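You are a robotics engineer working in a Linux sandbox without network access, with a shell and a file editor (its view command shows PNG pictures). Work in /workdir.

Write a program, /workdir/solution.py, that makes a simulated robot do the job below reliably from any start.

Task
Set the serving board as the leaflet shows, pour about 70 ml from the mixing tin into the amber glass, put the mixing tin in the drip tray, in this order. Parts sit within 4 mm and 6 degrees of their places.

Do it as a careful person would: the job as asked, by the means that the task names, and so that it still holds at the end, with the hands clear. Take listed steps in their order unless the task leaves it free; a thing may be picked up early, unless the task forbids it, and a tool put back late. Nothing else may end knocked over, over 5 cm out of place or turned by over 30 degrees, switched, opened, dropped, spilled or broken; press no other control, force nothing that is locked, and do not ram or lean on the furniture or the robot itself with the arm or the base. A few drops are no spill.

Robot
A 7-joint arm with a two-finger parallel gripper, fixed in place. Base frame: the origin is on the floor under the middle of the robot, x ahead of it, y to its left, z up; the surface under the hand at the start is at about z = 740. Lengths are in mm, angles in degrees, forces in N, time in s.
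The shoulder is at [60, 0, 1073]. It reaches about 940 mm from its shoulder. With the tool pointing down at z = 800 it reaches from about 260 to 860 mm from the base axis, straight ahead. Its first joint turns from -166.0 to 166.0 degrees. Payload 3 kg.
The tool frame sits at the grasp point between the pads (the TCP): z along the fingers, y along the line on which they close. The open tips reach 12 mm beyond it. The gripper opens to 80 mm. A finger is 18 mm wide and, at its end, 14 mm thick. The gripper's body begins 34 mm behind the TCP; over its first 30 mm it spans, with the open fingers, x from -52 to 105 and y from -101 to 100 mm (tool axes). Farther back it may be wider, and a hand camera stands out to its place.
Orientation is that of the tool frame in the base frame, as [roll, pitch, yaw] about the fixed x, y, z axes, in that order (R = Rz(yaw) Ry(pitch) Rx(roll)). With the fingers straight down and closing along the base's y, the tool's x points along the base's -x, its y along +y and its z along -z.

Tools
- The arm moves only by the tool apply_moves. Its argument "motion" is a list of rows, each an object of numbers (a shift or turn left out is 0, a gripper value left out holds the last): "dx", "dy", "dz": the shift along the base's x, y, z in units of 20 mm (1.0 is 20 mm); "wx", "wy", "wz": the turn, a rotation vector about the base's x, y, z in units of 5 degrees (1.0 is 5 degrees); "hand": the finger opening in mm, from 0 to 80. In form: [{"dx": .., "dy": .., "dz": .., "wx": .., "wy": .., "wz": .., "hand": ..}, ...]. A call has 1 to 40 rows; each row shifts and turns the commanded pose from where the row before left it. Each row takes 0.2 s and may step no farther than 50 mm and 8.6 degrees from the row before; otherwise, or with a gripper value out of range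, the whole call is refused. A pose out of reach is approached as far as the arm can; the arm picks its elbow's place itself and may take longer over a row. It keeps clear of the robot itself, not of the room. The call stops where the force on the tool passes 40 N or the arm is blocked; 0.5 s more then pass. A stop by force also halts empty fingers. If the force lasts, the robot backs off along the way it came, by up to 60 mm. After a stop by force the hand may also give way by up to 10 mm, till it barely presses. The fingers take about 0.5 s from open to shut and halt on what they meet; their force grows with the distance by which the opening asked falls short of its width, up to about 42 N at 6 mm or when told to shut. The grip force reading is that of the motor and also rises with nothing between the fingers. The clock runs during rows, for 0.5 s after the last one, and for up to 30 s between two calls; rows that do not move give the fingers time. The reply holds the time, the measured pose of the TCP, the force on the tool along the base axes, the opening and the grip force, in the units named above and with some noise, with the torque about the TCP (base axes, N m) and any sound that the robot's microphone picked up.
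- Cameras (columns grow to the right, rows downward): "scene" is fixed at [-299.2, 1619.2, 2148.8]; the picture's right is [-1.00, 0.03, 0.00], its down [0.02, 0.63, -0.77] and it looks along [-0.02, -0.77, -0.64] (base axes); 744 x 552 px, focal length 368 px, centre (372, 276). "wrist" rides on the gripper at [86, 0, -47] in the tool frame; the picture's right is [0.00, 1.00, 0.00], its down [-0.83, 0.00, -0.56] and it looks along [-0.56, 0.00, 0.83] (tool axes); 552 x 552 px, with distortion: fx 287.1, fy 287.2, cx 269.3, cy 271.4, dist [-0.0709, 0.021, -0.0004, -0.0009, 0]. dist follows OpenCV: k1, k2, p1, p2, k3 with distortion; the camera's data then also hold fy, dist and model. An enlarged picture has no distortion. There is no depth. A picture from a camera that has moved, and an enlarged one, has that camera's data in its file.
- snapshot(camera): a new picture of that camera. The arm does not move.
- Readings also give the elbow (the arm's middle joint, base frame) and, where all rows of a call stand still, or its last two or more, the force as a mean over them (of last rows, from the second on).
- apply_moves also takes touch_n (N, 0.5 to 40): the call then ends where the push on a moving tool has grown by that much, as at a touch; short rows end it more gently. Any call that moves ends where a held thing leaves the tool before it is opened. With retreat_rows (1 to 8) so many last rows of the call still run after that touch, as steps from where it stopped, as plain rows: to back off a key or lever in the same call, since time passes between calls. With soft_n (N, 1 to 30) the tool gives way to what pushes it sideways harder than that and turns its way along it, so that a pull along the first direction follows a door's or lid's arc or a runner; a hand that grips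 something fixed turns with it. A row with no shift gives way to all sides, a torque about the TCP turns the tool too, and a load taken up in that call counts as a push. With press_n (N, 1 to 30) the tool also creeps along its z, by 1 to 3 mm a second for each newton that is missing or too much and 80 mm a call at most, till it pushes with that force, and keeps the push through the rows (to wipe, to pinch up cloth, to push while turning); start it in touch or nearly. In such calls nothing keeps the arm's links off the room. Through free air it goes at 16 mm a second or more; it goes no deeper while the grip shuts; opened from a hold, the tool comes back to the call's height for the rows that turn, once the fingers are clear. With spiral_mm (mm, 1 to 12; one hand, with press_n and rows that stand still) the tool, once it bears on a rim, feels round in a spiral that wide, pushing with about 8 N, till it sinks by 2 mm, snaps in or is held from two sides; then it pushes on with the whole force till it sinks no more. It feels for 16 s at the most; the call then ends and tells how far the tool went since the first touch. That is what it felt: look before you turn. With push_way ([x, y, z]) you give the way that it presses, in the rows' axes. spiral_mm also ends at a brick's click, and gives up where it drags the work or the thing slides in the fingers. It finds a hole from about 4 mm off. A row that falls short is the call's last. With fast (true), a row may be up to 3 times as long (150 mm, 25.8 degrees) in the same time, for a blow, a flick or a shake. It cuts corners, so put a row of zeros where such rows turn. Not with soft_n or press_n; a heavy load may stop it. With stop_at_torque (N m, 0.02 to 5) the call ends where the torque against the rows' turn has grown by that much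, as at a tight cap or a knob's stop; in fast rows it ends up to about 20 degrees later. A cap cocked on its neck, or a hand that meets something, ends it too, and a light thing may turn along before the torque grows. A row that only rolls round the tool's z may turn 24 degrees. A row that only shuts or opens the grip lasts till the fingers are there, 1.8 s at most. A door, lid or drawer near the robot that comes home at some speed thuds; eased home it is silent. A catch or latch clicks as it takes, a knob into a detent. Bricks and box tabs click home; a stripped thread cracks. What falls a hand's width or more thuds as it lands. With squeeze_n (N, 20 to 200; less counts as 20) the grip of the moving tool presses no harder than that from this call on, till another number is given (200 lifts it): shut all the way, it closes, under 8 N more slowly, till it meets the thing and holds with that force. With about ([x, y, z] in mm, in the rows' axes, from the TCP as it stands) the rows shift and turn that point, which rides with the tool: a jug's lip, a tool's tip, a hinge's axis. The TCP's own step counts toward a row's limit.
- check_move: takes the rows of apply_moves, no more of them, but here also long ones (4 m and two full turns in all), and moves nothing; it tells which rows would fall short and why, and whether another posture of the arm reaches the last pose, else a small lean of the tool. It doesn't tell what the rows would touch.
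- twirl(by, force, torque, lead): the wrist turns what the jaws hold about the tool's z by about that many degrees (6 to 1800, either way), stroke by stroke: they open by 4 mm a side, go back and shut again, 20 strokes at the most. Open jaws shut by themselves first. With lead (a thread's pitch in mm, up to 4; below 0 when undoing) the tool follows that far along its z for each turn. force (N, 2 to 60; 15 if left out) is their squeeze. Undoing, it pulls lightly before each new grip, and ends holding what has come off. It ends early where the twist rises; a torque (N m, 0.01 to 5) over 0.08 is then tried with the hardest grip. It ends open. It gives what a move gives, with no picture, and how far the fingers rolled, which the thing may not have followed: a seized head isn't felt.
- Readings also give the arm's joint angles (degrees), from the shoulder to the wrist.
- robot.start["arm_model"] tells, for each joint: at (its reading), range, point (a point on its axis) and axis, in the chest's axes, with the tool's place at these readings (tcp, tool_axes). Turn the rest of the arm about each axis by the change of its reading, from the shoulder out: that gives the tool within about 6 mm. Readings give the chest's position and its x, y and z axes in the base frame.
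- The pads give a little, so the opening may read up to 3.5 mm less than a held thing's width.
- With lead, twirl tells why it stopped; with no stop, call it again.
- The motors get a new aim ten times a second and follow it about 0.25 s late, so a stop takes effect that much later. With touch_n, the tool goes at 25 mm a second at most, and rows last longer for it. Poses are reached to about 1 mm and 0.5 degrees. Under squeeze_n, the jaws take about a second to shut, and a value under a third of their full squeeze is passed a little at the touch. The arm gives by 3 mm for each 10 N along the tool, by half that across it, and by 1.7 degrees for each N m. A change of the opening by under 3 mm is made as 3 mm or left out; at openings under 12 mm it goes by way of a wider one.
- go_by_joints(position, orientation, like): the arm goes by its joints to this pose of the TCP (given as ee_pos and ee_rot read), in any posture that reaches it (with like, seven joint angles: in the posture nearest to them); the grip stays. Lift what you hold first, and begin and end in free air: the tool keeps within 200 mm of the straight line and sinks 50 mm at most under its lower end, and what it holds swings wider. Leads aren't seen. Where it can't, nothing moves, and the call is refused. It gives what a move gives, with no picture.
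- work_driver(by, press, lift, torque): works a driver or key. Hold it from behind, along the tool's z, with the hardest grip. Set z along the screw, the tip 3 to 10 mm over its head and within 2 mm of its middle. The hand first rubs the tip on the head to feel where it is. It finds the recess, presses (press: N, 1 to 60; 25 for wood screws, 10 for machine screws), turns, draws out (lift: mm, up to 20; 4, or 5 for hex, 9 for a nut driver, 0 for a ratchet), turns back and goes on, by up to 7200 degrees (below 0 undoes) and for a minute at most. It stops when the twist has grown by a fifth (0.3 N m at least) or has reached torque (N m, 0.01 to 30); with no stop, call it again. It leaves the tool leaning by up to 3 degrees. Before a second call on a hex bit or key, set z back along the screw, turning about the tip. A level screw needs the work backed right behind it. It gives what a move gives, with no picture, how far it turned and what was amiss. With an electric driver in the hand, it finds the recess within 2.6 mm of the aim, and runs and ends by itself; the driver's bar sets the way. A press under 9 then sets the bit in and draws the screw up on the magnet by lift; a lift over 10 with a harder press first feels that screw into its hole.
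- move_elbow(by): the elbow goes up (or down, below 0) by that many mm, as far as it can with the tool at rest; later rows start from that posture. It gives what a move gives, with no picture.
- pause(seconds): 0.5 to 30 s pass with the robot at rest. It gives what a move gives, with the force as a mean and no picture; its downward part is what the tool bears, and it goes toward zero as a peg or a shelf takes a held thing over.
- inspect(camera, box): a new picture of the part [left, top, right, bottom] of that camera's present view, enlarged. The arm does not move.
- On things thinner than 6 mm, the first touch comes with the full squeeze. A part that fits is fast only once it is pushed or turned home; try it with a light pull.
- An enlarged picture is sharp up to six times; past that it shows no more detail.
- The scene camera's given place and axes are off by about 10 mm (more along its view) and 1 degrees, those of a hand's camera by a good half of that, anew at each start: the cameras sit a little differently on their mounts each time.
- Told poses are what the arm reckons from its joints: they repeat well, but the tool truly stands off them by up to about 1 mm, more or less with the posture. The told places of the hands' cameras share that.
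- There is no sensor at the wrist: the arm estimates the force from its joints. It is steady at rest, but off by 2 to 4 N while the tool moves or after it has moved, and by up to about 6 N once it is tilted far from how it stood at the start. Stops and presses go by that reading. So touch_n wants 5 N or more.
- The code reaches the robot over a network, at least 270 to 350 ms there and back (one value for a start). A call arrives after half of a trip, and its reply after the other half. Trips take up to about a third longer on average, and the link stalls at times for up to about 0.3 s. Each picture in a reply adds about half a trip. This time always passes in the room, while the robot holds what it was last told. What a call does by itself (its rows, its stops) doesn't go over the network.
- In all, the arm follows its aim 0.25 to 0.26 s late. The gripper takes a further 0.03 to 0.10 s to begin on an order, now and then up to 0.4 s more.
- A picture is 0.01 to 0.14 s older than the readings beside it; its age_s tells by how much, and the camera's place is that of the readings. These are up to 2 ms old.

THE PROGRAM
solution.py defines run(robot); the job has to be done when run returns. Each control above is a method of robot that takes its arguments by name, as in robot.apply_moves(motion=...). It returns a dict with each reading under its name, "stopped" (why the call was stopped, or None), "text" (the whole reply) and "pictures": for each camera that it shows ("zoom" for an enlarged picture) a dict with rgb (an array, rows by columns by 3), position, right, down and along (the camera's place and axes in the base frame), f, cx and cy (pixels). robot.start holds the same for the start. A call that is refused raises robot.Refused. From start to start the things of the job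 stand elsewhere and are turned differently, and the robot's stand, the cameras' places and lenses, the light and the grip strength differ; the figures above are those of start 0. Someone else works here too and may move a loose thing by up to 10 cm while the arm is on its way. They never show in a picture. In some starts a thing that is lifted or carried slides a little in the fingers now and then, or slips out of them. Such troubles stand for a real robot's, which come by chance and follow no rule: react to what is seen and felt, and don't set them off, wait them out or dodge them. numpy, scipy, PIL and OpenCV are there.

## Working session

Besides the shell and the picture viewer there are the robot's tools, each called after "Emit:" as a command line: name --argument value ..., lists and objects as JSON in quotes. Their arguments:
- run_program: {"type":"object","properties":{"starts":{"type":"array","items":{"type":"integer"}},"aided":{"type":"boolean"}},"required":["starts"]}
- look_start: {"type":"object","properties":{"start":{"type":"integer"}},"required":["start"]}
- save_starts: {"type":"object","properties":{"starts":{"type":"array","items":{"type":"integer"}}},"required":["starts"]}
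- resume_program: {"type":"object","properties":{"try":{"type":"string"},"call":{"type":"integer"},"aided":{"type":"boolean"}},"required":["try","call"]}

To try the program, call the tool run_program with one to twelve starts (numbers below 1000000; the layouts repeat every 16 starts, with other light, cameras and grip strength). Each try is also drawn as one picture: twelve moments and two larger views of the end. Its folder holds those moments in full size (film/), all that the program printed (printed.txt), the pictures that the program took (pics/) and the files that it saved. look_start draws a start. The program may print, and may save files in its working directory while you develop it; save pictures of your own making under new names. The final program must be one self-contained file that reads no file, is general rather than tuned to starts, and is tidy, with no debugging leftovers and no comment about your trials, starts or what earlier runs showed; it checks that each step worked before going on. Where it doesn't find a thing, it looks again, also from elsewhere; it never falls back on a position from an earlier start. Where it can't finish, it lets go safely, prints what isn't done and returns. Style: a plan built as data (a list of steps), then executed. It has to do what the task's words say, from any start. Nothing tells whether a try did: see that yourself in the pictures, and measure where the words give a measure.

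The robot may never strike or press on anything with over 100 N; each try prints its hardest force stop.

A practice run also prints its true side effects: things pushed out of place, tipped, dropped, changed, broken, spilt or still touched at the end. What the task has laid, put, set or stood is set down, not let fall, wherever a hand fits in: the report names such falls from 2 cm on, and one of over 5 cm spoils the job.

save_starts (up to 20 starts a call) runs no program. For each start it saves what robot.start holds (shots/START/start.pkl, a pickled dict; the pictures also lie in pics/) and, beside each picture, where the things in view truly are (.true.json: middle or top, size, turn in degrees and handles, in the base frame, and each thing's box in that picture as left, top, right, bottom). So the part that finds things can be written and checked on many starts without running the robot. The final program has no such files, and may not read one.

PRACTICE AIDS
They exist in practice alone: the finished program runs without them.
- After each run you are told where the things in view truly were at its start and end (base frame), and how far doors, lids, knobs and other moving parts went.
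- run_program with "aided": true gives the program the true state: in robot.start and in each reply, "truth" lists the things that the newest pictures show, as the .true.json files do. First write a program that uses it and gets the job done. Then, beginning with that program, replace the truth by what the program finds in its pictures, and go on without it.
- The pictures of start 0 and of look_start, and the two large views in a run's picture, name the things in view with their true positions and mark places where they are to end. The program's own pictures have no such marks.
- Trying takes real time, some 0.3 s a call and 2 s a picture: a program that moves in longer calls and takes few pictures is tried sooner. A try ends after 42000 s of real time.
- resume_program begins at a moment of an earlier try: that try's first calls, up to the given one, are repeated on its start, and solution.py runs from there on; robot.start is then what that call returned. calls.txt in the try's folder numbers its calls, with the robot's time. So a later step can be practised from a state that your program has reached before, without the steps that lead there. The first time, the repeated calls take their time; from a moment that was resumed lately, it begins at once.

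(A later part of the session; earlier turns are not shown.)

Emit:
run_program --starts '[64,71,74,78,87,88,90,94]' --aided true

```text
start 64: the program ran to its end; ended at 57 s after 23 calls; force stops 0; side effects: none; picture: runs/041_start64/film.png
truly, at the start (base frame, mm): serving board middle [634.0, 179.0, 752.0], turned -86.0 degrees; amber glass middle [755.0, 392.0, 810.0], turned -177.0 degrees; soda glass middle [752.0, 201.0, 810.0], turned -73.0 degrees; ice block middle [478.0, 461.0, 758.0], turned -104.0 degrees; ice block middle [463.0, 403.0, 758.0], turned -104.0 degrees; ice block middle [536.0, 447.0, 758.0], turned -104.0 degrees; ice block middle [522.0, 389.0, 758.0], turned -104.0 degrees; ice block middle [594.0, 433.0, 758.0], turned -104.0 degrees; ice block middle [580.0, 374.0, 758.0], turned -104.0 degrees; cone strainer middle [481.0, -72.0, 758.0], turned 8.0 degrees; garnish lime middle [449.0, 139.0, 752.0], turned 168.0 degrees; mixing tin middle [564.0, -85.0, 803.0], turned 4.0 degrees; serve drips top [797.0, 37.0, 744.0], turned 173.0 degrees
truly, at the end (base frame, mm): serving board middle [634.0, 179.0, 752.0], turned -86.0 degrees; amber glass middle [755.0, 392.0, 810.0], turned -177.0 degrees; soda glass middle [752.0, 201.0, 810.0], turned -73.0 degrees; ice block middle [478.0, 461.0, 758.0], turned -104.0 degrees; ice block middle [463.0, 403.0, 758.0], turned -104.0 degrees; ice block middle [536.0, 447.0, 758.0], turned -104.0 degrees; ice block middle [522.0, 389.0, 758.0], turned -104.0 degrees; ice block middle [594.0, 433.0, 758.0], turned -104.0 degrees; ice block middle [580.0, 374.0, 758.0], turned -104.0 degrees; cone strainer middle [481.0, -72.0, 758.0], turned 8.0 degrees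; garnish lime middle [449.0, 139.0, 752.0], turned 168.0 degrees; mixing tin middle [564.0, -85.0, 803.0], turned 4.0 degrees; serve drips top [797.0, 37.0, 744.0], turned 173.0 degrees; leaflet middle [973.0, 175.0, 873.0], turned -89.0 degrees; drip tray middle [797.0, 37.0, 746.0], turned 173.0 degrees
ravel(min(ok[:4],key=lambda p:abs(wrap(p.heading-arm.pose.heading))),speed=350.,spin=42.)
    ~~~~~~~~~~^^^^^^^^^^^^^^^^^^^^^^^^^^^^^^^^^^^^^^^^^^^^^^^^^^^^^^^^^^^^^^^^^^^^^^^^^^^^^^^^^^^^
  File "solution.py", line 297, in travel
    self.move(*self.route(self.pose, goal)[0][:-1], **pace)
    ~~~~~~~~~^^^^^^^^^^^^^^^^^^^^^^^^^^^^^^^^^^^^^^^^^^^^^^
  File "solution.py", line 269, in move
    self.run(self.path([self.pose, *goals], speed, spin))
    ~~~~~~~~^^^^^^^^^^^^^^^^^^^^^^^^^^^^^^^^^^^^^^^^^^^^^
  File "solution.py", line 272, in run
    stopped = self.follow(poses)
  File "solution.py", line 257, in follow
    self.reading = self.robot.apply_moves(motion=rows, **options)
                   ~~~~~~~~~~~~~~~~~~~~~~^^^^^^^^^^^^^^^^^^^^^^^^
  File "solution.py", line 1867, in g
    r=f(**kw); _ST['n']+=1; _ST['truth']=r.get('truth',_ST['truth']); _ST['t']=r.get('t',_ST['t']); _ST['last']=r
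           ~~~~~~~~~~~~^^
Refused: row 5 steps farther than a row can; nothing moved
[42|22] Traceback (most recent call last):
  File "solution.py", line 1928, in run
    _run(_Proxy(robot))
    ~~~~^^^^^^^^^^^^^^^
  File "solution.py", line 1949, in _collect
    arm.travel(min(ok[:4],key=lambda p:abs(wrap(p.heading-arm.pose.heading))),speed=350.,spin=42.)
    ~~~~~~~~~~^^^^^^^^^^^^^^^^^^^^^^^^^^^^^^^^^^^^^^^^^^^^^^^^^^^^^^^^^^^^^^^^^^^^^^^^^^^^^^^^^^^^
  File "solution.py", line 297, in travel
    self.move(*self.route(self.pose, goal)[0][:-1], **pace)
    ~~~~~~~~~^^^^^^^^^^^^^^^^^^^^^^^^^^^^^^^^^^^^^^^^^^^^^^
  File "solution.py", line 269, in move
    self.run(self.path([self.pose, *goals], speed, spin))
    ~~~~~~~~^^^^^^^^^^^^^^^^^^^^^^^^^^^^^^^^^^^^^^^^^^^^^
  File "solution.py", line 272, in run
    stopped = self.follow(poses)
  File "solution.py", line 257, in follow
    self.reading = self.robot.apply_moves(motion=rows, **options)
                   ~~~~~~~~~~~~~~~~~~~~~~^^^^^^^^^^^^^^^^^^^^^^^^
  File "solution.py", line 1867, in g
    r=f(**kw); _ST['n']+=1; _ST['truth']=r.get('truth',_ST['truth']); _ST['t']=r.get('t',_ST['t']); _ST['last']=r
           ~~~~~~~~~~~~^^
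Refused: row 5 steps farther than a row can; nothing moved

start 71: the program ran to its end; ended at 63 s after 24 calls; force stops 0; side effects: none; picture: runs/041_start71/film.png
truly, at the start (base frame, mm): serving board middle [307.0, 477.0, 752.0], turned -45.0 degrees; amber glass middle [358.0, 640.0, 810.0], turned 65.0 degrees; soda glass middle [209.0, 409.0, 810.0], turned -72.0 degrees; ice block middle [71.0, 580.0, 758.0], turned -45.0 degrees; ice block middle [113.0, 537.0, 758.0], turned -45.0 degrees; ice block middle [113.0, 622.0, 758.0], turned -45.0 degrees; ice block middle [156.0, 580.0, 758.0], turned -45.0 degrees; ice block middle [156.0, 665.0, 758.0], turned -45.0 degrees; ice block middle [198.0, 622.0, 758.0], turned -45.0 degrees; cone strainer middle [604.0, 387.0, 762.0], turned -120.0 degrees; garnish lime middle [402.0, 527.0, 752.0], turned -49.0 degrees; mixing tin middle [495.0, 304.0, 803.0], turned -42.0 degrees; serve drips top [595.0, 419.0, 744.0], turned 140.0 degrees; strainer rest middle [382.0, 240.0, 760.0], turned -45.0 degrees
truly, at the end (base frame, mm): serving board middle [307.0, 477.0, 752.0], turned -45.0 degrees; amber glass middle [358.0, 640.0, 810.0], turned 65.0 degrees; soda glass middle [209.0, 409.0, 810.0], turned -72.0 degrees; ice block middle [71.0, 580.0, 758.0], turned -45.0 degrees; ice block middle [113.0, 537.0, 758.0], turned -45.0 degrees; ice block middle [113.0, 622.0, 758.0], turned -45.0 degrees; ice block middle [156.0, 580.0, 758.0], turned -45.0 degrees; ice block middle [156.0, 665.0, 758.0], turned -45.0 degrees; ice block middle [198.0, 622.0, 758.0], turned -45.0 degrees; cone strainer middle [604.0, 387.0, 762.0], turned -120.0 degrees; garnish lime middle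 [402.0, 527.0, 752.0], turned -49.0 degrees; mixing tin middle [495.0, 304.0, 803.0], turned -42.0 degrees; serve drips top [595.0, 419.0, 744.0], turned 140.0 degrees; leaflet middle [550.0, 739.0, 873.0], turned -48.0 degrees; ice tray middle [134.0, 601.0, 744.0], turned -45.0 degrees
ravel(min(ok[:4],key=lambda p:abs(wrap(p.heading-arm.pose.heading))),speed=350.,spin=42.)
    ~~~~~~~~~~^^^^^^^^^^^^^^^^^^^^^^^^^^^^^^^^^^^^^^^^^^^^^^^^^^^^^^^^^^^^^^^^^^^^^^^^^^^^^^^^^^^^
  File "solution.py", line 297, in travel
    self.move(*self.route(self.pose, goal)[0][:-1], **pace)
    ~~~~~~~~~^^^^^^^^^^^^^^^^^^^^^^^^^^^^^^^^^^^^^^^^^^^^^^
  File "solution.py", line 269, in move
    self.run(self.path([self.pose, *goals], speed, spin))
    ~~~~~~~~^^^^^^^^^^^^^^^^^^^^^^^^^^^^^^^^^^^^^^^^^^^^^
  File "solution.py", line 272, in run
    stopped = self.follow(poses)
  File "solution.py", line 257, in follow
    self.reading = self.robot.apply_moves(motion=rows, **options)
                   ~~~~~~~~~~~~~~~~~~~~~~^^^^^^^^^^^^^^^^^^^^^^^^
  File "solution.py", line 1867, in g
    r=f(**kw); _ST['n']+=1; _ST['truth']=r.get('truth',_ST['truth']); _ST['t']=r.get('t',_ST['t']); _ST['last']=r
           ~~~~~~~~~~~~^^
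Refused: row 4 steps farther than a row can; nothing moved
[48|23] Traceback (most recent call last):
  File "solution.py", line 1928, in run
    _run(_Proxy(robot))
    ~~~~^^^^^^^^^^^^^^^
  File "solution.py", line 1949, in _collect
    arm.travel(min(ok[:4],key=lambda p:abs(wrap(p.heading-arm.pose.heading))),speed=350.,spin=42.)
    ~~~~~~~~~~^^^^^^^^^^^^^^^^^^^^^^^^^^^^^^^^^^^^^^^^^^^^^^^^^^^^^^^^^^^^^^^^^^^^^^^^^^^^^^^^^^^^
  File "solution.py", line 297, in travel
    self.move(*self.route(self.pose, goal)[0][:-1], **pace)
    ~~~~~~~~~^^^^^^^^^^^^^^^^^^^^^^^^^^^^^^^^^^^^^^^^^^^^^^
  File "solution.py", line 269, in move
    self.run(self.path([self.pose, *goals], speed, spin))
    ~~~~~~~~^^^^^^^^^^^^^^^^^^^^^^^^^^^^^^^^^^^^^^^^^^^^^
  File "solution.py", line 272, in run
    stopped = self.follow(poses)
  File "solution.py", line 257, in follow
    self.reading = self.robot.apply_moves(motion=rows, **options)
                   ~~~~~~~~~~~~~~~~~~~~~~^^^^^^^^^^^^^^^^^^^^^^^^
  File "solution.py", line 1867, in g
    r=f(**kw); _ST['n']+=1; _ST['truth']=r.get('truth',_ST['truth']); _ST['t']=r.get('t',_ST['t']); _ST['last']=r
           ~~~~~~~~~~~~^^
Refused: row 4 steps farther than a row can; nothing moved

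start 74: the program ran to its end; ended at 54 s after 22 calls; force stops 0; side effects: none; picture: runs/041_start74/film.png
truly, at the start (base frame, mm): serving board middle [397.0, 463.0, 752.0], turned 54.0 degrees; amber glass middle [217.0, 357.0, 810.0], turned 171.0 degrees; soda glass middle [313.0, 749.0, 810.0], turned -113.0 degrees; ice block middle [103.0, 523.0, 758.0], turned -44.0 degrees; ice block middle [146.0, 481.0, 758.0], turned -44.0 degrees; ice block middle [145.0, 566.0, 758.0], turned -44.0 degrees; ice block middle [188.0, 525.0, 758.0], turned -44.0 degrees; ice block middle [186.0, 609.0, 758.0], turned -44.0 degrees; ice block middle [230.0, 568.0, 758.0], turned -44.0 degrees; cone strainer middle [592.0, 337.0, 766.0], turned -72.0 degrees; garnish lime middle [544.0, 213.0, 752.0], turned -96.0 degrees; mixing tin middle [458.0, 314.0, 803.0], turned -51.0 degrees; serve drips top [600.0, 355.0, 744.0], turned -18.0 degrees
truly, at the end (base frame, mm): serving board middle [397.0, 463.0, 752.0], turned 54.0 degrees; amber glass middle [217.0, 357.0, 810.0], turned 171.0 degrees; soda glass middle [313.0, 749.0, 810.0], turned -113.0 degrees; ice block middle [103.0, 523.0, 758.0], turned -44.0 degrees; ice block middle [146.0, 481.0, 758.0], turned -44.0 degrees; ice block middle [145.0, 566.0, 758.0], turned -44.0 degrees; ice block middle [188.0, 525.0, 758.0], turned -44.0 degrees; ice block middle [186.0, 609.0, 758.0], turned -44.0 degrees; ice block middle [230.0, 568.0, 758.0], turned -44.0 degrees; cone strainer middle [592.0, 337.0, 766.0], turned -72.0 degrees; garnish lime middle [544.0, 213.0, 752.0], turned -96.0 degrees; mixing tin middle [458.0, 314.0, 803.0], turned -51.0 degrees; serve drips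 top [600.0, 355.0, 744.0], turned -18.0 degrees; leaflet middle [618.0, 644.0, 873.0], turned -50.0 degrees; drip tray middle [600.0, 355.0, 746.0], turned -18.0 degrees
ravel(min(ok[:4],key=lambda p:abs(wrap(p.heading-arm.pose.heading))),speed=350.,spin=42.)
    ~~~~~~~~~~^^^^^^^^^^^^^^^^^^^^^^^^^^^^^^^^^^^^^^^^^^^^^^^^^^^^^^^^^^^^^^^^^^^^^^^^^^^^^^^^^^^^
  File "solution.py", line 297, in travel
    self.move(*self.route(self.pose, goal)[0][:-1], **pace)
    ~~~~~~~~~^^^^^^^^^^^^^^^^^^^^^^^^^^^^^^^^^^^^^^^^^^^^^^
  File "solution.py", line 269, in move
    self.run(self.path([self.pose, *goals], speed, spin))
    ~~~~~~~~^^^^^^^^^^^^^^^^^^^^^^^^^^^^^^^^^^^^^^^^^^^^^
  File "solution.py", line 272, in run
    stopped = self.follow(poses)
  File "solution.py", line 257, in follow
    self.reading = self.robot.apply_moves(motion=rows, **options)
                   ~~~~~~~~~~~~~~~~~~~~~~^^^^^^^^^^^^^^^^^^^^^^^^
  File "solution.py", line 1867, in g
    r=f(**kw); _ST['n']+=1; _ST['truth']=r.get('truth',_ST['truth']); _ST['t']=r.get('t',_ST['t']); _ST['last']=r
           ~~~~~~~~~~~~^^
Refused: row 4 steps farther than a row can; nothing moved
[39|21] Traceback (most recent call last):
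  File "solution.py", line 1928, in run
    _run(_Proxy(robot))
    ~~~~^^^^^^^^^^^^^^^
  File "solution.py", line 1949, in _collect
    arm.travel(min(ok[:4],key=lambda p:abs(wrap(p.heading-arm.pose.heading))),speed=350.,spin=42.)
    ~~~~~~~~~~^^^^^^^^^^^^^^^^^^^^^^^^^^^^^^^^^^^^^^^^^^^^^^^^^^^^^^^^^^^^^^^^^^^^^^^^^^^^^^^^^^^^
  File "solution.py", line 297, in travel
    self.move(*self.route(self.pose, goal)[0][:-1], **pace)
    ~~~~~~~~~^^^^^^^^^^^^^^^^^^^^^^^^^^^^^^^^^^^^^^^^^^^^^^
  File "solution.py", line 269, in move
    self.run(self.path([self.pose, *goals], speed, spin))
    ~~~~~~~~^^^^^^^^^^^^^^^^^^^^^^^^^^^^^^^^^^^^^^^^^^^^^
  File "solution.py", line 272, in run
    stopped = self.follow(poses)
  File "solution.py", line 257, in follow
    self.reading = self.robot.apply_moves(motion=rows, **options)
                   ~~~~~~~~~~~~~~~~~~~~~~^^^^^^^^^^^^^^^^^^^^^^^^
  File "solution.py", line 1867, in g
    r=f(**kw); _ST['n']+=1; _ST['truth']=r.get('truth',_ST['truth']); _ST['t']=r.get('t',_ST['t']); _ST['last']=r
           ~~~~~~~~~~~~^^
Refused: row 4 steps farther than a row can; nothing moved

start 78: the program ran to its end; ended at 48 s after 22 calls; force stops 0; side effects: none; picture: runs/041_start78/film.png
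truly, at the start (base frame, mm): serving board middle [351.0, 520.0, 752.0], turned -44.0 degrees; amber glass middle [479.0, 552.0, 810.0], turned -10.0 degrees; soda glass middle [435.0, 628.0, 810.0], turned 136.0 degrees; ice block middle [80.0, 618.0, 758.0], turned -48.0 degrees; ice block middle [121.0, 573.0, 758.0], turned -48.0 degrees; ice block middle [125.0, 658.0, 758.0], turned -48.0 degrees; ice block middle [165.0, 614.0, 758.0], turned -48.0 degrees; ice block middle [169.0, 699.0, 758.0], turned -48.0 degrees; ice block middle [209.0, 654.0, 758.0], turned -48.0 degrees; cone strainer middle [385.0, 294.0, 758.0], turned -61.0 degrees; garnish lime middle [205.0, 468.0, 752.0], turned -77.0 degrees; mixing tin middle [466.0, 348.0, 803.0], turned -61.0 degrees; serve drips top [612.0, 472.0, 744.0], turned -124.0 degrees; shipping label middle [692.0, 338.0, 815.0], turned -45.0 degrees
truly, at the end (base frame, mm): serving board middle [351.0, 520.0, 752.0], turned -44.0 degrees; amber glass middle [479.0, 552.0, 810.0], turned -10.0 degrees; soda glass middle [435.0, 628.0, 810.0], turned 136.0 degrees; ice block middle [80.0, 618.0, 758.0], turned -48.0 degrees; ice block middle [121.0, 573.0, 758.0], turned -48.0 degrees; ice block middle [125.0, 658.0, 758.0], turned -48.0 degrees; ice block middle [165.0, 614.0, 758.0], turned -48.0 degrees; ice block middle [169.0, 699.0, 758.0], turned -48.0 degrees; ice block middle [209.0, 654.0, 758.0], turned -48.0 degrees; cone strainer middle [385.0, 294.0, 758.0], turned -61.0 degrees; garnish lime middle [205.0, 468.0, 752.0], turned -77.0 degrees; mixing tin middle [466.0, 348.0, 803.0], turned -61.0 degrees; serve drips top [612.0, 472.0, 744.0], turned -124.0 degrees; leaflet middle [539.0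, 846.0, 873.0], turned -45.0 degrees; strainer rest middle [340.0, 337.0, 760.0], turned -45.0 degrees; ice tray middle [145.0, 636.0, 744.0], turned -48.0 degrees
[48|22] survey the ice tray has not been found

start 87: the program ran to its end; ended at 56 s after 22 calls; force stops 0; side effects: none; picture: runs/041_start87/film.png
truly, at the start (base frame, mm): serving board middle [307.0, 477.0, 752.0], turned -45.0 degrees; amber glass middle [358.0, 640.0, 810.0], turned 65.0 degrees; soda glass middle [209.0, 409.0, 810.0], turned -72.0 degrees; ice block middle [71.0, 580.0, 758.0], turned -45.0 degrees; ice block middle [113.0, 537.0, 758.0], turned -45.0 degrees; ice block middle [113.0, 622.0, 758.0], turned -45.0 degrees; ice block middle [156.0, 580.0, 758.0], turned -45.0 degrees; ice block middle [156.0, 665.0, 758.0], turned -45.0 degrees; ice block middle [198.0, 622.0, 758.0], turned -45.0 degrees; cone strainer middle [604.0, 387.0, 762.0], turned -120.0 degrees; garnish lime middle [402.0, 527.0, 752.0], turned -49.0 degrees; mixing tin middle [495.0, 304.0, 803.0], turned -42.0 degrees; serve drips top [595.0, 419.0, 744.0], turned 140.0 degrees; strainer rest middle [382.0, 240.0, 760.0], turned -45.0 degrees; whiskey stones box middle [488.0, 127.0, 753.0], turned -45.0 degrees
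truly, at the end (base frame, mm): serving board middle [307.0, 477.0, 752.0], turned -45.0 degrees; amber glass middle [358.0, 640.0, 810.0], turned 65.0 degrees; soda glass middle [209.0, 409.0, 810.0], turned -72.0 degrees; ice block middle [71.0, 580.0, 758.0], turned -45.0 degrees; ice block middle [113.0, 537.0, 758.0], turned -45.0 degrees; ice block middle [113.0, 622.0, 758.0], turned -45.0 degrees; ice block middle [156.0, 580.0, 758.0], turned -45.0 degrees; ice block middle [156.0, 665.0, 758.0], turned -45.0 degrees; ice block middle [198.0, 622.0, 758.0], turned -45.0 degrees; cone strainer middle [604.0, 387.0, 762.0], turned -120.0 degrees; garnish lime middle [402.0, 527.0, 752.0], turned -49.0 degrees; mixing tin middle [495.0, 304.0, 803.0], turned -42.0 degrees; serve drips top [595.0, 419.0, 744.0], turned 140.0 degrees; leaflet middle [550.0, 739.0, 873.0], turned -48.0 degrees; ice tray middle [134.0, 601.0, 744.0], turned -45.0 degrees
ravel(min(ok[:4],key=lambda p:abs(wrap(p.heading-arm.pose.heading))),speed=350.,spin=42.)
    ~~~~~~~~~~^^^^^^^^^^^^^^^^^^^^^^^^^^^^^^^^^^^^^^^^^^^^^^^^^^^^^^^^^^^^^^^^^^^^^^^^^^^^^^^^^^^^
  File "solution.py", line 297, in travel
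    self.move(*self.route(self.pose, goal)[0][:-1], **pace)
    ~~~~~~~~~^^^^^^^^^^^^^^^^^^^^^^^^^^^^^^^^^^^^^^^^^^^^^^
  File "solution.py", line 269, in move
    self.run(self.path([self.pose, *goals], speed, spin))
    ~~~~~~~~^^^^^^^^^^^^^^^^^^^^^^^^^^^^^^^^^^^^^^^^^^^^^
  File "solution.py", line 272, in run
    stopped = self.follow(poses)
  File "solution.py", line 257, in follow
    self.reading = self.robot.apply_moves(motion=rows, **options)
                   ~~~~~~~~~~~~~~~~~~~~~~^^^^^^^^^^^^^^^^^^^^^^^^
  File "solution.py", line 1867, in g
    r=f(**kw); _ST['n']+=1; _ST['truth']=r.get('truth',_ST['truth']); _ST['t']=r.get('t',_ST['t']); _ST['last']=r
           ~~~~~~~~~~~~^^
Refused: row 4 steps farther than a row can; nothing moved
[40|21] Traceback (most recent call last):
  File "solution.py", line 1928, in run
    _run(_Proxy(robot))
    ~~~~^^^^^^^^^^^^^^^
  File "solution.py", line 1949, in _collect
    arm.travel(min(ok[:4],key=lambda p:abs(wrap(p.heading-arm.pose.heading))),speed=350.,spin=42.)
    ~~~~~~~~~~^^^^^^^^^^^^^^^^^^^^^^^^^^^^^^^^^^^^^^^^^^^^^^^^^^^^^^^^^^^^^^^^^^^^^^^^^^^^^^^^^^^^
  File "solution.py", line 297, in travel
    self.move(*self.route(self.pose, goal)[0][:-1], **pace)
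    ~~~~~~~~~^^^^^^^^^^^^^^^^^^^^^^^^^^^^^^^^^^^^^^^^^^^^^^
  File "solution.py", line 269, in move
    self.run(self.path([self.pose, *goals], speed, spin))
    ~~~~~~~~^^^^^^^^^^^^^^^^^^^^^^^^^^^^^^^^^^^^^^^^^^^^^
  File "solution.py", line 272, in run
    stopped = self.follow(poses)
  File "solution.py", line 257, in follow
    self.reading = self.robot.apply_moves(motion=rows, **options)
                   ~~~~~~~~~~~~~~~~~~~~~~^^^^^^^^^^^^^^^^^^^^^^^^
  File "solution.py", line 1867, in g
    r=f(**kw); _ST['n']+=1; _ST['truth']=r.get('truth',_ST['truth']); _ST['t']=r.get('t',_ST['t']); _ST['last']=r
           ~~~~~~~~~~~~^^
Refused: row 4 steps farther than a row can; nothing moved

start 88: the program ran to its end; ended at 71 s after 25 calls; force stops 0; side effects: none; picture: runs/041_start88/film.png
truly, at the start (base frame, mm): serving board middle [255.0, 449.0, 752.0], turned -136.0 degrees; amber glass middle [535.0, 512.0, 810.0], turned -137.0 degrees; soda glass middle [312.0, 745.0, 810.0], turned -158.0 degrees; ice block middle [57.0, 527.0, 758.0], turned -53.0 degrees; ice block middle [93.0, 479.0, 758.0], turned -53.0 degrees; ice block middle [106.0, 563.0, 758.0], turned -53.0 degrees; ice block middle [141.0, 515.0, 758.0], turned -53.0 degrees; ice block middle [154.0, 598.0, 758.0], turned -53.0 degrees; ice block middle [190.0, 550.0, 758.0], turned -53.0 degrees; cone strainer middle [377.0, 611.0, 762.0], turned 33.0 degrees; garnish lime middle [386.0, 388.0, 752.0], turned -152.0 degrees; mixing tin middle [455.0, 317.0, 803.0], turned 93.0 degrees; serve drips top [599.0, 403.0, 744.0], turned -43.0 degrees
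truly, at the end (base frame, mm): serving board middle [255.0, 449.0, 752.0], turned -136.0 degrees; amber glass middle [535.0, 512.0, 810.0], turned -137.0 degrees; soda glass middle [312.0, 745.0, 810.0], turned -158.0 degrees; ice block middle [57.0, 527.0, 758.0], turned -53.0 degrees; ice block middle [93.0, 479.0, 758.0], turned -53.0 degrees; ice block middle [106.0, 563.0, 758.0], turned -53.0 degrees; ice block middle [141.0, 515.0, 758.0], turned -53.0 degrees; ice block middle [154.0, 598.0, 758.0], turned -53.0 degrees; ice block middle [190.0, 550.0, 758.0], turned -53.0 degrees; cone strainer middle [377.0, 611.0, 762.0], turned 33.0 degrees; garnish lime middle [386.0, 388.0, 752.0], turned -152.0 degrees; mixing tin middle [455.0, 317.0, 803.0], turned 93.0 degrees; serve drips top [599.0, 403.0, 744.0], turned -43.0 degrees; leaflet middle [549.0, 728.0, 873.0], turned -47.0 degrees; ice tray middle [124.0, 539.0, 744.0], turned -53.0 degrees; drip tray middle [599.0, 403.0, 746.0], turned -43.0 degrees
on.py", line 1928, in run
    _run(_Proxy(robot))
    ~~~~^^^^^^^^^^^^^^^
  File "solution.py", line 1949, in _collect
    arm.travel(min(ok[:4],key=lambda p:abs(wrap(p.heading-arm.pose.heading))),speed=350.,spin=42.)
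    ~~~~~~~~~~^^^^^^^^^^^^^^^^^^^^^^^^^^^^^^^^^^^^^^^^^^^^^^^^^^^^^^^^^^^^^^^^^^^^^^^^^^^^^^^^^^^^
  File "solution.py", line 300, in travel
    self.move(goal, **pace)
    ~~~~~~~~~^^^^^^^^^^^^^^
  File "solution.py", line 269, in move
    self.run(self.path([self.pose, *goals], speed, spin))
    ~~~~~~~~^^^^^^^^^^^^^^^^^^^^^^^^^^^^^^^^^^^^^^^^^^^^^
  File "solution.py", line 272, in run
    stopped = self.follow(poses)
  File "solution.py", line 257, in follow
    self.reading = self.robot.apply_moves(motion=rows, **options)
                   ~~~~~~~~~~~~~~~~~~~~~~^^^^^^^^^^^^^^^^^^^^^^^^
  File "solution.py", line 1867, in g
    r=f(**kw); _ST['n']+=1; _ST['truth']=r.get('truth',_ST['truth']); _ST['t']=r.get('t',_ST['t']); _ST['last']=r
           ~~~~~~~~~~~~^^
Refused: row 2 steps farther than a row can; nothing moved
[70|24] Traceback (most recent call last):
  File "solution.py", line 1928, in run
    _run(_Proxy(robot))
    ~~~~^^^^^^^^^^^^^^^
  File "solution.py", line 1949, in _collect
    arm.travel(min(ok[:4],key=lambda p:abs(wrap(p.heading-arm.pose.heading))),speed=350.,spin=42.)
    ~~~~~~~~~~^^^^^^^^^^^^^^^^^^^^^^^^^^^^^^^^^^^^^^^^^^^^^^^^^^^^^^^^^^^^^^^^^^^^^^^^^^^^^^^^^^^^
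  File "solution.py", line 300, in travel
    self.move(goal, **pace)
    ~~~~~~~~~^^^^^^^^^^^^^^
  File "solution.py", line 269, in move
    self.run(self.path([self.pose, *goals], speed, spin))
    ~~~~~~~~^^^^^^^^^^^^^^^^^^^^^^^^^^^^^^^^^^^^^^^^^^^^^
  File "solution.py", line 272, in run
    stopped = self.follow(poses)
  File "solution.py", line 257, in follow
    self.reading = self.robot.apply_moves(motion=rows, **options)
                   ~~~~~~~~~~~~~~~~~~~~~~^^^^^^^^^^^^^^^^^^^^^^^^
  File "solution.py", line 1867, in g
    r=f(**kw); _ST['n']+=1; _ST['truth']=r.get('truth',_ST['truth']); _ST['t']=r.get('t',_ST['t']); _ST['last']=r
           ~~~~~~~~~~~~^^
Refused: row 2 steps farther than a row can; nothing moved

start 90: the program ran to its end; ended at 62 s after 24 calls; force stops 0; side effects: none; picture: runs/041_start90/film.png
truly, at the start (base frame, mm): serving board middle [397.0, 463.0, 752.0], turned 54.0 degrees; amber glass middle [217.0, 357.0, 810.0], turned 171.0 degrees; soda glass middle [312.0, 750.0, 810.0], turned -113.0 degrees; ice block middle [103.0, 523.0, 758.0], turned -44.0 degrees; ice block middle [146.0, 481.0, 758.0], turned -44.0 degrees; ice block middle [145.0, 566.0, 758.0], turned -44.0 degrees; ice block middle [188.0, 525.0, 758.0], turned -44.0 degrees; ice block middle [186.0, 610.0, 758.0], turned -44.0 degrees; ice block middle [229.0, 568.0, 758.0], turned -44.0 degrees; cone strainer middle [592.0, 338.0, 766.0], turned -72.0 degrees; garnish lime middle [544.0, 213.0, 752.0], turned -96.0 degrees; mixing tin middle [458.0, 314.0, 803.0], turned -51.0 degrees; serve drips top [599.0, 355.0, 744.0], turned -18.0 degrees
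truly, at the end (base frame, mm): serving board middle [397.0, 463.0, 752.0], turned 54.0 degrees; amber glass middle [217.0, 357.0, 810.0], turned 171.0 degrees; soda glass middle [312.0, 750.0, 810.0], turned -113.0 degrees; ice block middle [103.0, 523.0, 758.0], turned -44.0 degrees; ice block middle [146.0, 481.0, 758.0], turned -44.0 degrees; ice block middle [145.0, 566.0, 758.0], turned -44.0 degrees; ice block middle [188.0, 525.0, 758.0], turned -44.0 degrees; ice block middle [186.0, 610.0, 758.0], turned -44.0 degrees; ice block middle [229.0, 568.0, 758.0], turned -44.0 degrees; cone strainer middle [592.0, 338.0, 766.0], turned -72.0 degrees; garnish lime middle [544.0, 213.0, 752.0], turned -96.0 degrees; mixing tin middle [458.0, 314.0, 803.0], turned -51.0 degrees; serve drips top [599.0, 355.0, 744.0], turned -18.0 degrees; shipping label middle [727.0, 232.0, 815.0], turned -45.0 degrees; drip tray middle [599.0, 355.0, 746.0], turned -18.0 degrees; label feeder middle [750.0, 256.0, 777.0], turned -45.0 degrees
on.py", line 1928, in run
    _run(_Proxy(robot))
    ~~~~^^^^^^^^^^^^^^^
  File "solution.py", line 1949, in _collect
    arm.travel(min(ok[:4],key=lambda p:abs(wrap(p.heading-arm.pose.heading))),speed=350.,spin=42.)
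    ~~~~~~~~~~^^^^^^^^^^^^^^^^^^^^^^^^^^^^^^^^^^^^^^^^^^^^^^^^^^^^^^^^^^^^^^^^^^^^^^^^^^^^^^^^^^^^
  File "solution.py", line 300, in travel
    self.move(goal, **pace)
    ~~~~~~~~~^^^^^^^^^^^^^^
  File "solution.py", line 269, in move
    self.run(self.path([self.pose, *goals], speed, spin))
    ~~~~~~~~^^^^^^^^^^^^^^^^^^^^^^^^^^^^^^^^^^^^^^^^^^^^^
  File "solution.py", line 272, in run
    stopped = self.follow(poses)
  File "solution.py", line 257, in follow
    self.reading = self.robot.apply_moves(motion=rows, **options)
                   ~~~~~~~~~~~~~~~~~~~~~~^^^^^^^^^^^^^^^^^^^^^^^^
  File "solution.py", line 1867, in g
    r=f(**kw); _ST['n']+=1; _ST['truth']=r.get('truth',_ST['truth']); _ST['t']=r.get('t',_ST['t']); _ST['last']=r
           ~~~~~~~~~~~~^^
Refused: row 3 steps farther than a row can; nothing moved
[61|23] Traceback (most recent call last):
  File "solution.py", line 1928, in run
    _run(_Proxy(robot))
    ~~~~^^^^^^^^^^^^^^^
  File "solution.py", line 1949, in _collect
    arm.travel(min(ok[:4],key=lambda p:abs(wrap(p.heading-arm.pose.heading))),speed=350.,spin=42.)
    ~~~~~~~~~~^^^^^^^^^^^^^^^^^^^^^^^^^^^^^^^^^^^^^^^^^^^^^^^^^^^^^^^^^^^^^^^^^^^^^^^^^^^^^^^^^^^^
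  File "solution.py", line 300, in travel
    self.move(goal, **pace)
    ~~~~~~~~~^^^^^^^^^^^^^^
  File "solution.py", line 269, in move
    self.run(self.path([self.pose, *goals], speed, spin))
    ~~~~~~~~^^^^^^^^^^^^^^^^^^^^^^^^^^^^^^^^^^^^^^^^^^^^^
  File "solution.py", line 272, in run
    stopped = self.follow(poses)
  File "solution.py", line 257, in follow
    self.reading = self.robot.apply_moves(motion=rows, **options)
                   ~~~~~~~~~~~~~~~~~~~~~~^^^^^^^^^^^^^^^^^^^^^^^^
  File "solution.py", line 1867, in g
    r=f(**kw); _ST['n']+=1; _ST['truth']=r.get('truth',_ST['truth']); _ST['t']=r.get('t',_ST['t']); _ST['last']=r
           ~~~~~~~~~~~~^^
Refused: row 3 steps farther than a row can; nothing moved

start 94: the program ran to its end; ended at 59 s after 23 calls; force stops 0; side effects: none; picture: runs/041_start94/film.png
truly, at the start (base frame, mm): serving board middle [351.0, 520.0, 752.0], turned -44.0 degrees; amber glass middle [479.0, 552.0, 810.0], turned -10.0 degrees; soda glass middle [435.0, 628.0, 810.0], turned 136.0 degrees; ice block middle [80.0, 618.0, 758.0], turned -48.0 degrees; ice block middle [121.0, 573.0, 758.0], turned -48.0 degrees; ice block middle [125.0, 658.0, 758.0], turned -48.0 degrees; ice block middle [165.0, 614.0, 758.0], turned -48.0 degrees; ice block middle [169.0, 699.0, 758.0], turned -48.0 degrees; ice block middle [209.0, 654.0, 758.0], turned -48.0 degrees; cone strainer middle [385.0, 294.0, 758.0], turned -61.0 degrees; garnish lime middle [205.0, 468.0, 752.0], turned -77.0 degrees; mixing tin middle [466.0, 348.0, 803.0], turned -61.0 degrees; serve drips top [612.0, 472.0, 744.0], turned -124.0 degrees
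truly, at the end (base frame, mm): serving board middle [351.0, 520.0, 752.0], turned -44.0 degrees; amber glass middle [479.0, 552.0, 810.0], turned -10.0 degrees; soda glass middle [435.0, 628.0, 810.0], turned 136.0 degrees; ice block middle [80.0, 618.0, 758.0], turned -48.0 degrees; ice block middle [121.0, 573.0, 758.0], turned -48.0 degrees; ice block middle [125.0, 658.0, 758.0], turned -48.0 degrees; ice block middle [165.0, 614.0, 758.0], turned -48.0 degrees; ice block middle [169.0, 699.0, 758.0], turned -48.0 degrees; ice block middle [209.0, 654.0, 758.0], turned -48.0 degrees; cone strainer middle [385.0, 294.0, 758.0], turned -61.0 degrees; garnish lime middle [205.0, 468.0, 752.0], turned -77.0 degrees; mixing tin middle [466.0, 348.0, 803.0], turned -61.0 degrees; serve drips top [612.0, 472.0, 744.0], turned -124.0 degrees; leaflet middle [539.0, 846.0, 873.0], turned -45.0 degrees; strainer rest middle [340.0, 337.0, 760.0], turned -45.0 degrees; ice tray middle [145.0, 636.0, 744.0], turned -48.0 degrees
ravel(min(ok[:4],key=lambda p:abs(wrap(p.heading-arm.pose.heading))),speed=350.,spin=42.)
    ~~~~~~~~~~^^^^^^^^^^^^^^^^^^^^^^^^^^^^^^^^^^^^^^^^^^^^^^^^^^^^^^^^^^^^^^^^^^^^^^^^^^^^^^^^^^^^
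  File "solution.py", line 297, in travel
    self.move(*self.route(self.pose, goal)[0][:-1], **pace)
    ~~~~~~~~~^^^^^^^^^^^^^^^^^^^^^^^^^^^^^^^^^^^^^^^^^^^^^^
  File "solution.py", line 269, in move
    self.run(self.path([self.pose, *goals], speed, spin))
    ~~~~~~~~^^^^^^^^^^^^^^^^^^^^^^^^^^^^^^^^^^^^^^^^^^^^^
  File "solution.py", line 272, in run
    stopped = self.follow(poses)
  File "solution.py", line 257, in follow
    self.reading = self.robot.apply_moves(motion=rows, **options)
                   ~~~~~~~~~~~~~~~~~~~~~~^^^^^^^^^^^^^^^^^^^^^^^^
  File "solution.py", line 1867, in g
    r=f(**kw); _ST['n']+=1; _ST['truth']=r.get('truth',_ST['truth']); _ST['t']=r.get('t',_ST['t']); _ST['last']=r
           ~~~~~~~~~~~~^^
Refused: row 5 steps farther than a row can; nothing moved
[44|22] Traceback (most recent call last):
  File "solution.py", line 1928, in run
    _run(_Proxy(robot))
    ~~~~^^^^^^^^^^^^^^^
  File "solution.py", line 1949, in _collect
    arm.travel(min(ok[:4],key=lambda p:abs(wrap(p.heading-arm.pose.heading))),speed=350.,spin=42.)
    ~~~~~~~~~~^^^^^^^^^^^^^^^^^^^^^^^^^^^^^^^^^^^^^^^^^^^^^^^^^^^^^^^^^^^^^^^^^^^^^^^^^^^^^^^^^^^^
  File "solution.py", line 297, in travel
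    self.move(*self.route(self.pose, goal)[0][:-1], **pace)
    ~~~~~~~~~^^^^^^^^^^^^^^^^^^^^^^^^^^^^^^^^^^^^^^^^^^^^^^
  File "solution.py", line 269, in move
    self.run(self.path([self.pose, *goals], speed, spin))
    ~~~~~~~~^^^^^^^^^^^^^^^^^^^^^^^^^^^^^^^^^^^^^^^^^^^^^
  File "solution.py", line 272, in run
    stopped = self.follow(poses)
  File "solution.py", line 257, in follow
    self.reading = self.robot.apply_moves(motion=rows, **options)
                   ~~~~~~~~~~~~~~~~~~~~~~^^^^^^^^^^^^^^^^^^^^^^^^
  File "solution.py", line 1867, in g
    r=f(**kw); _ST['n']+=1; _ST['truth']=r.get('truth',_ST['truth']); _ST['t']=r.get('t',_ST['t']); _ST['last']=r
           ~~~~~~~~~~~~^^
Refused: row 5 steps farther than a row can; nothing moved
```

```bash
cd /workdir && wc -l src/*.py && cat dev/mk.sh
```

```text
   94 src/10_base.py
  257 src/20_arm.py
   95 src/30_room.py
  161 src/40_view.py
  242 src/50_find.py
   47 src/55_liquid.py
  318 src/60_scene.py
  545 src/70_skills.py
   81 src/80_plan.py
 1840 total
#!/bin/bash
# mk.sh            -> clean solution ; mk.sh 'range(12)' [extra.py] -> with hooks
cd /workdir; cat src/*.py > solution.py
if [ -n "$1" ]; then cat dev/hooks.py $2 >> solution.py; echo "STEPS=list($1)" >> solution.py; fi
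python -m py_compile solution.py && wc -l solution.py
```

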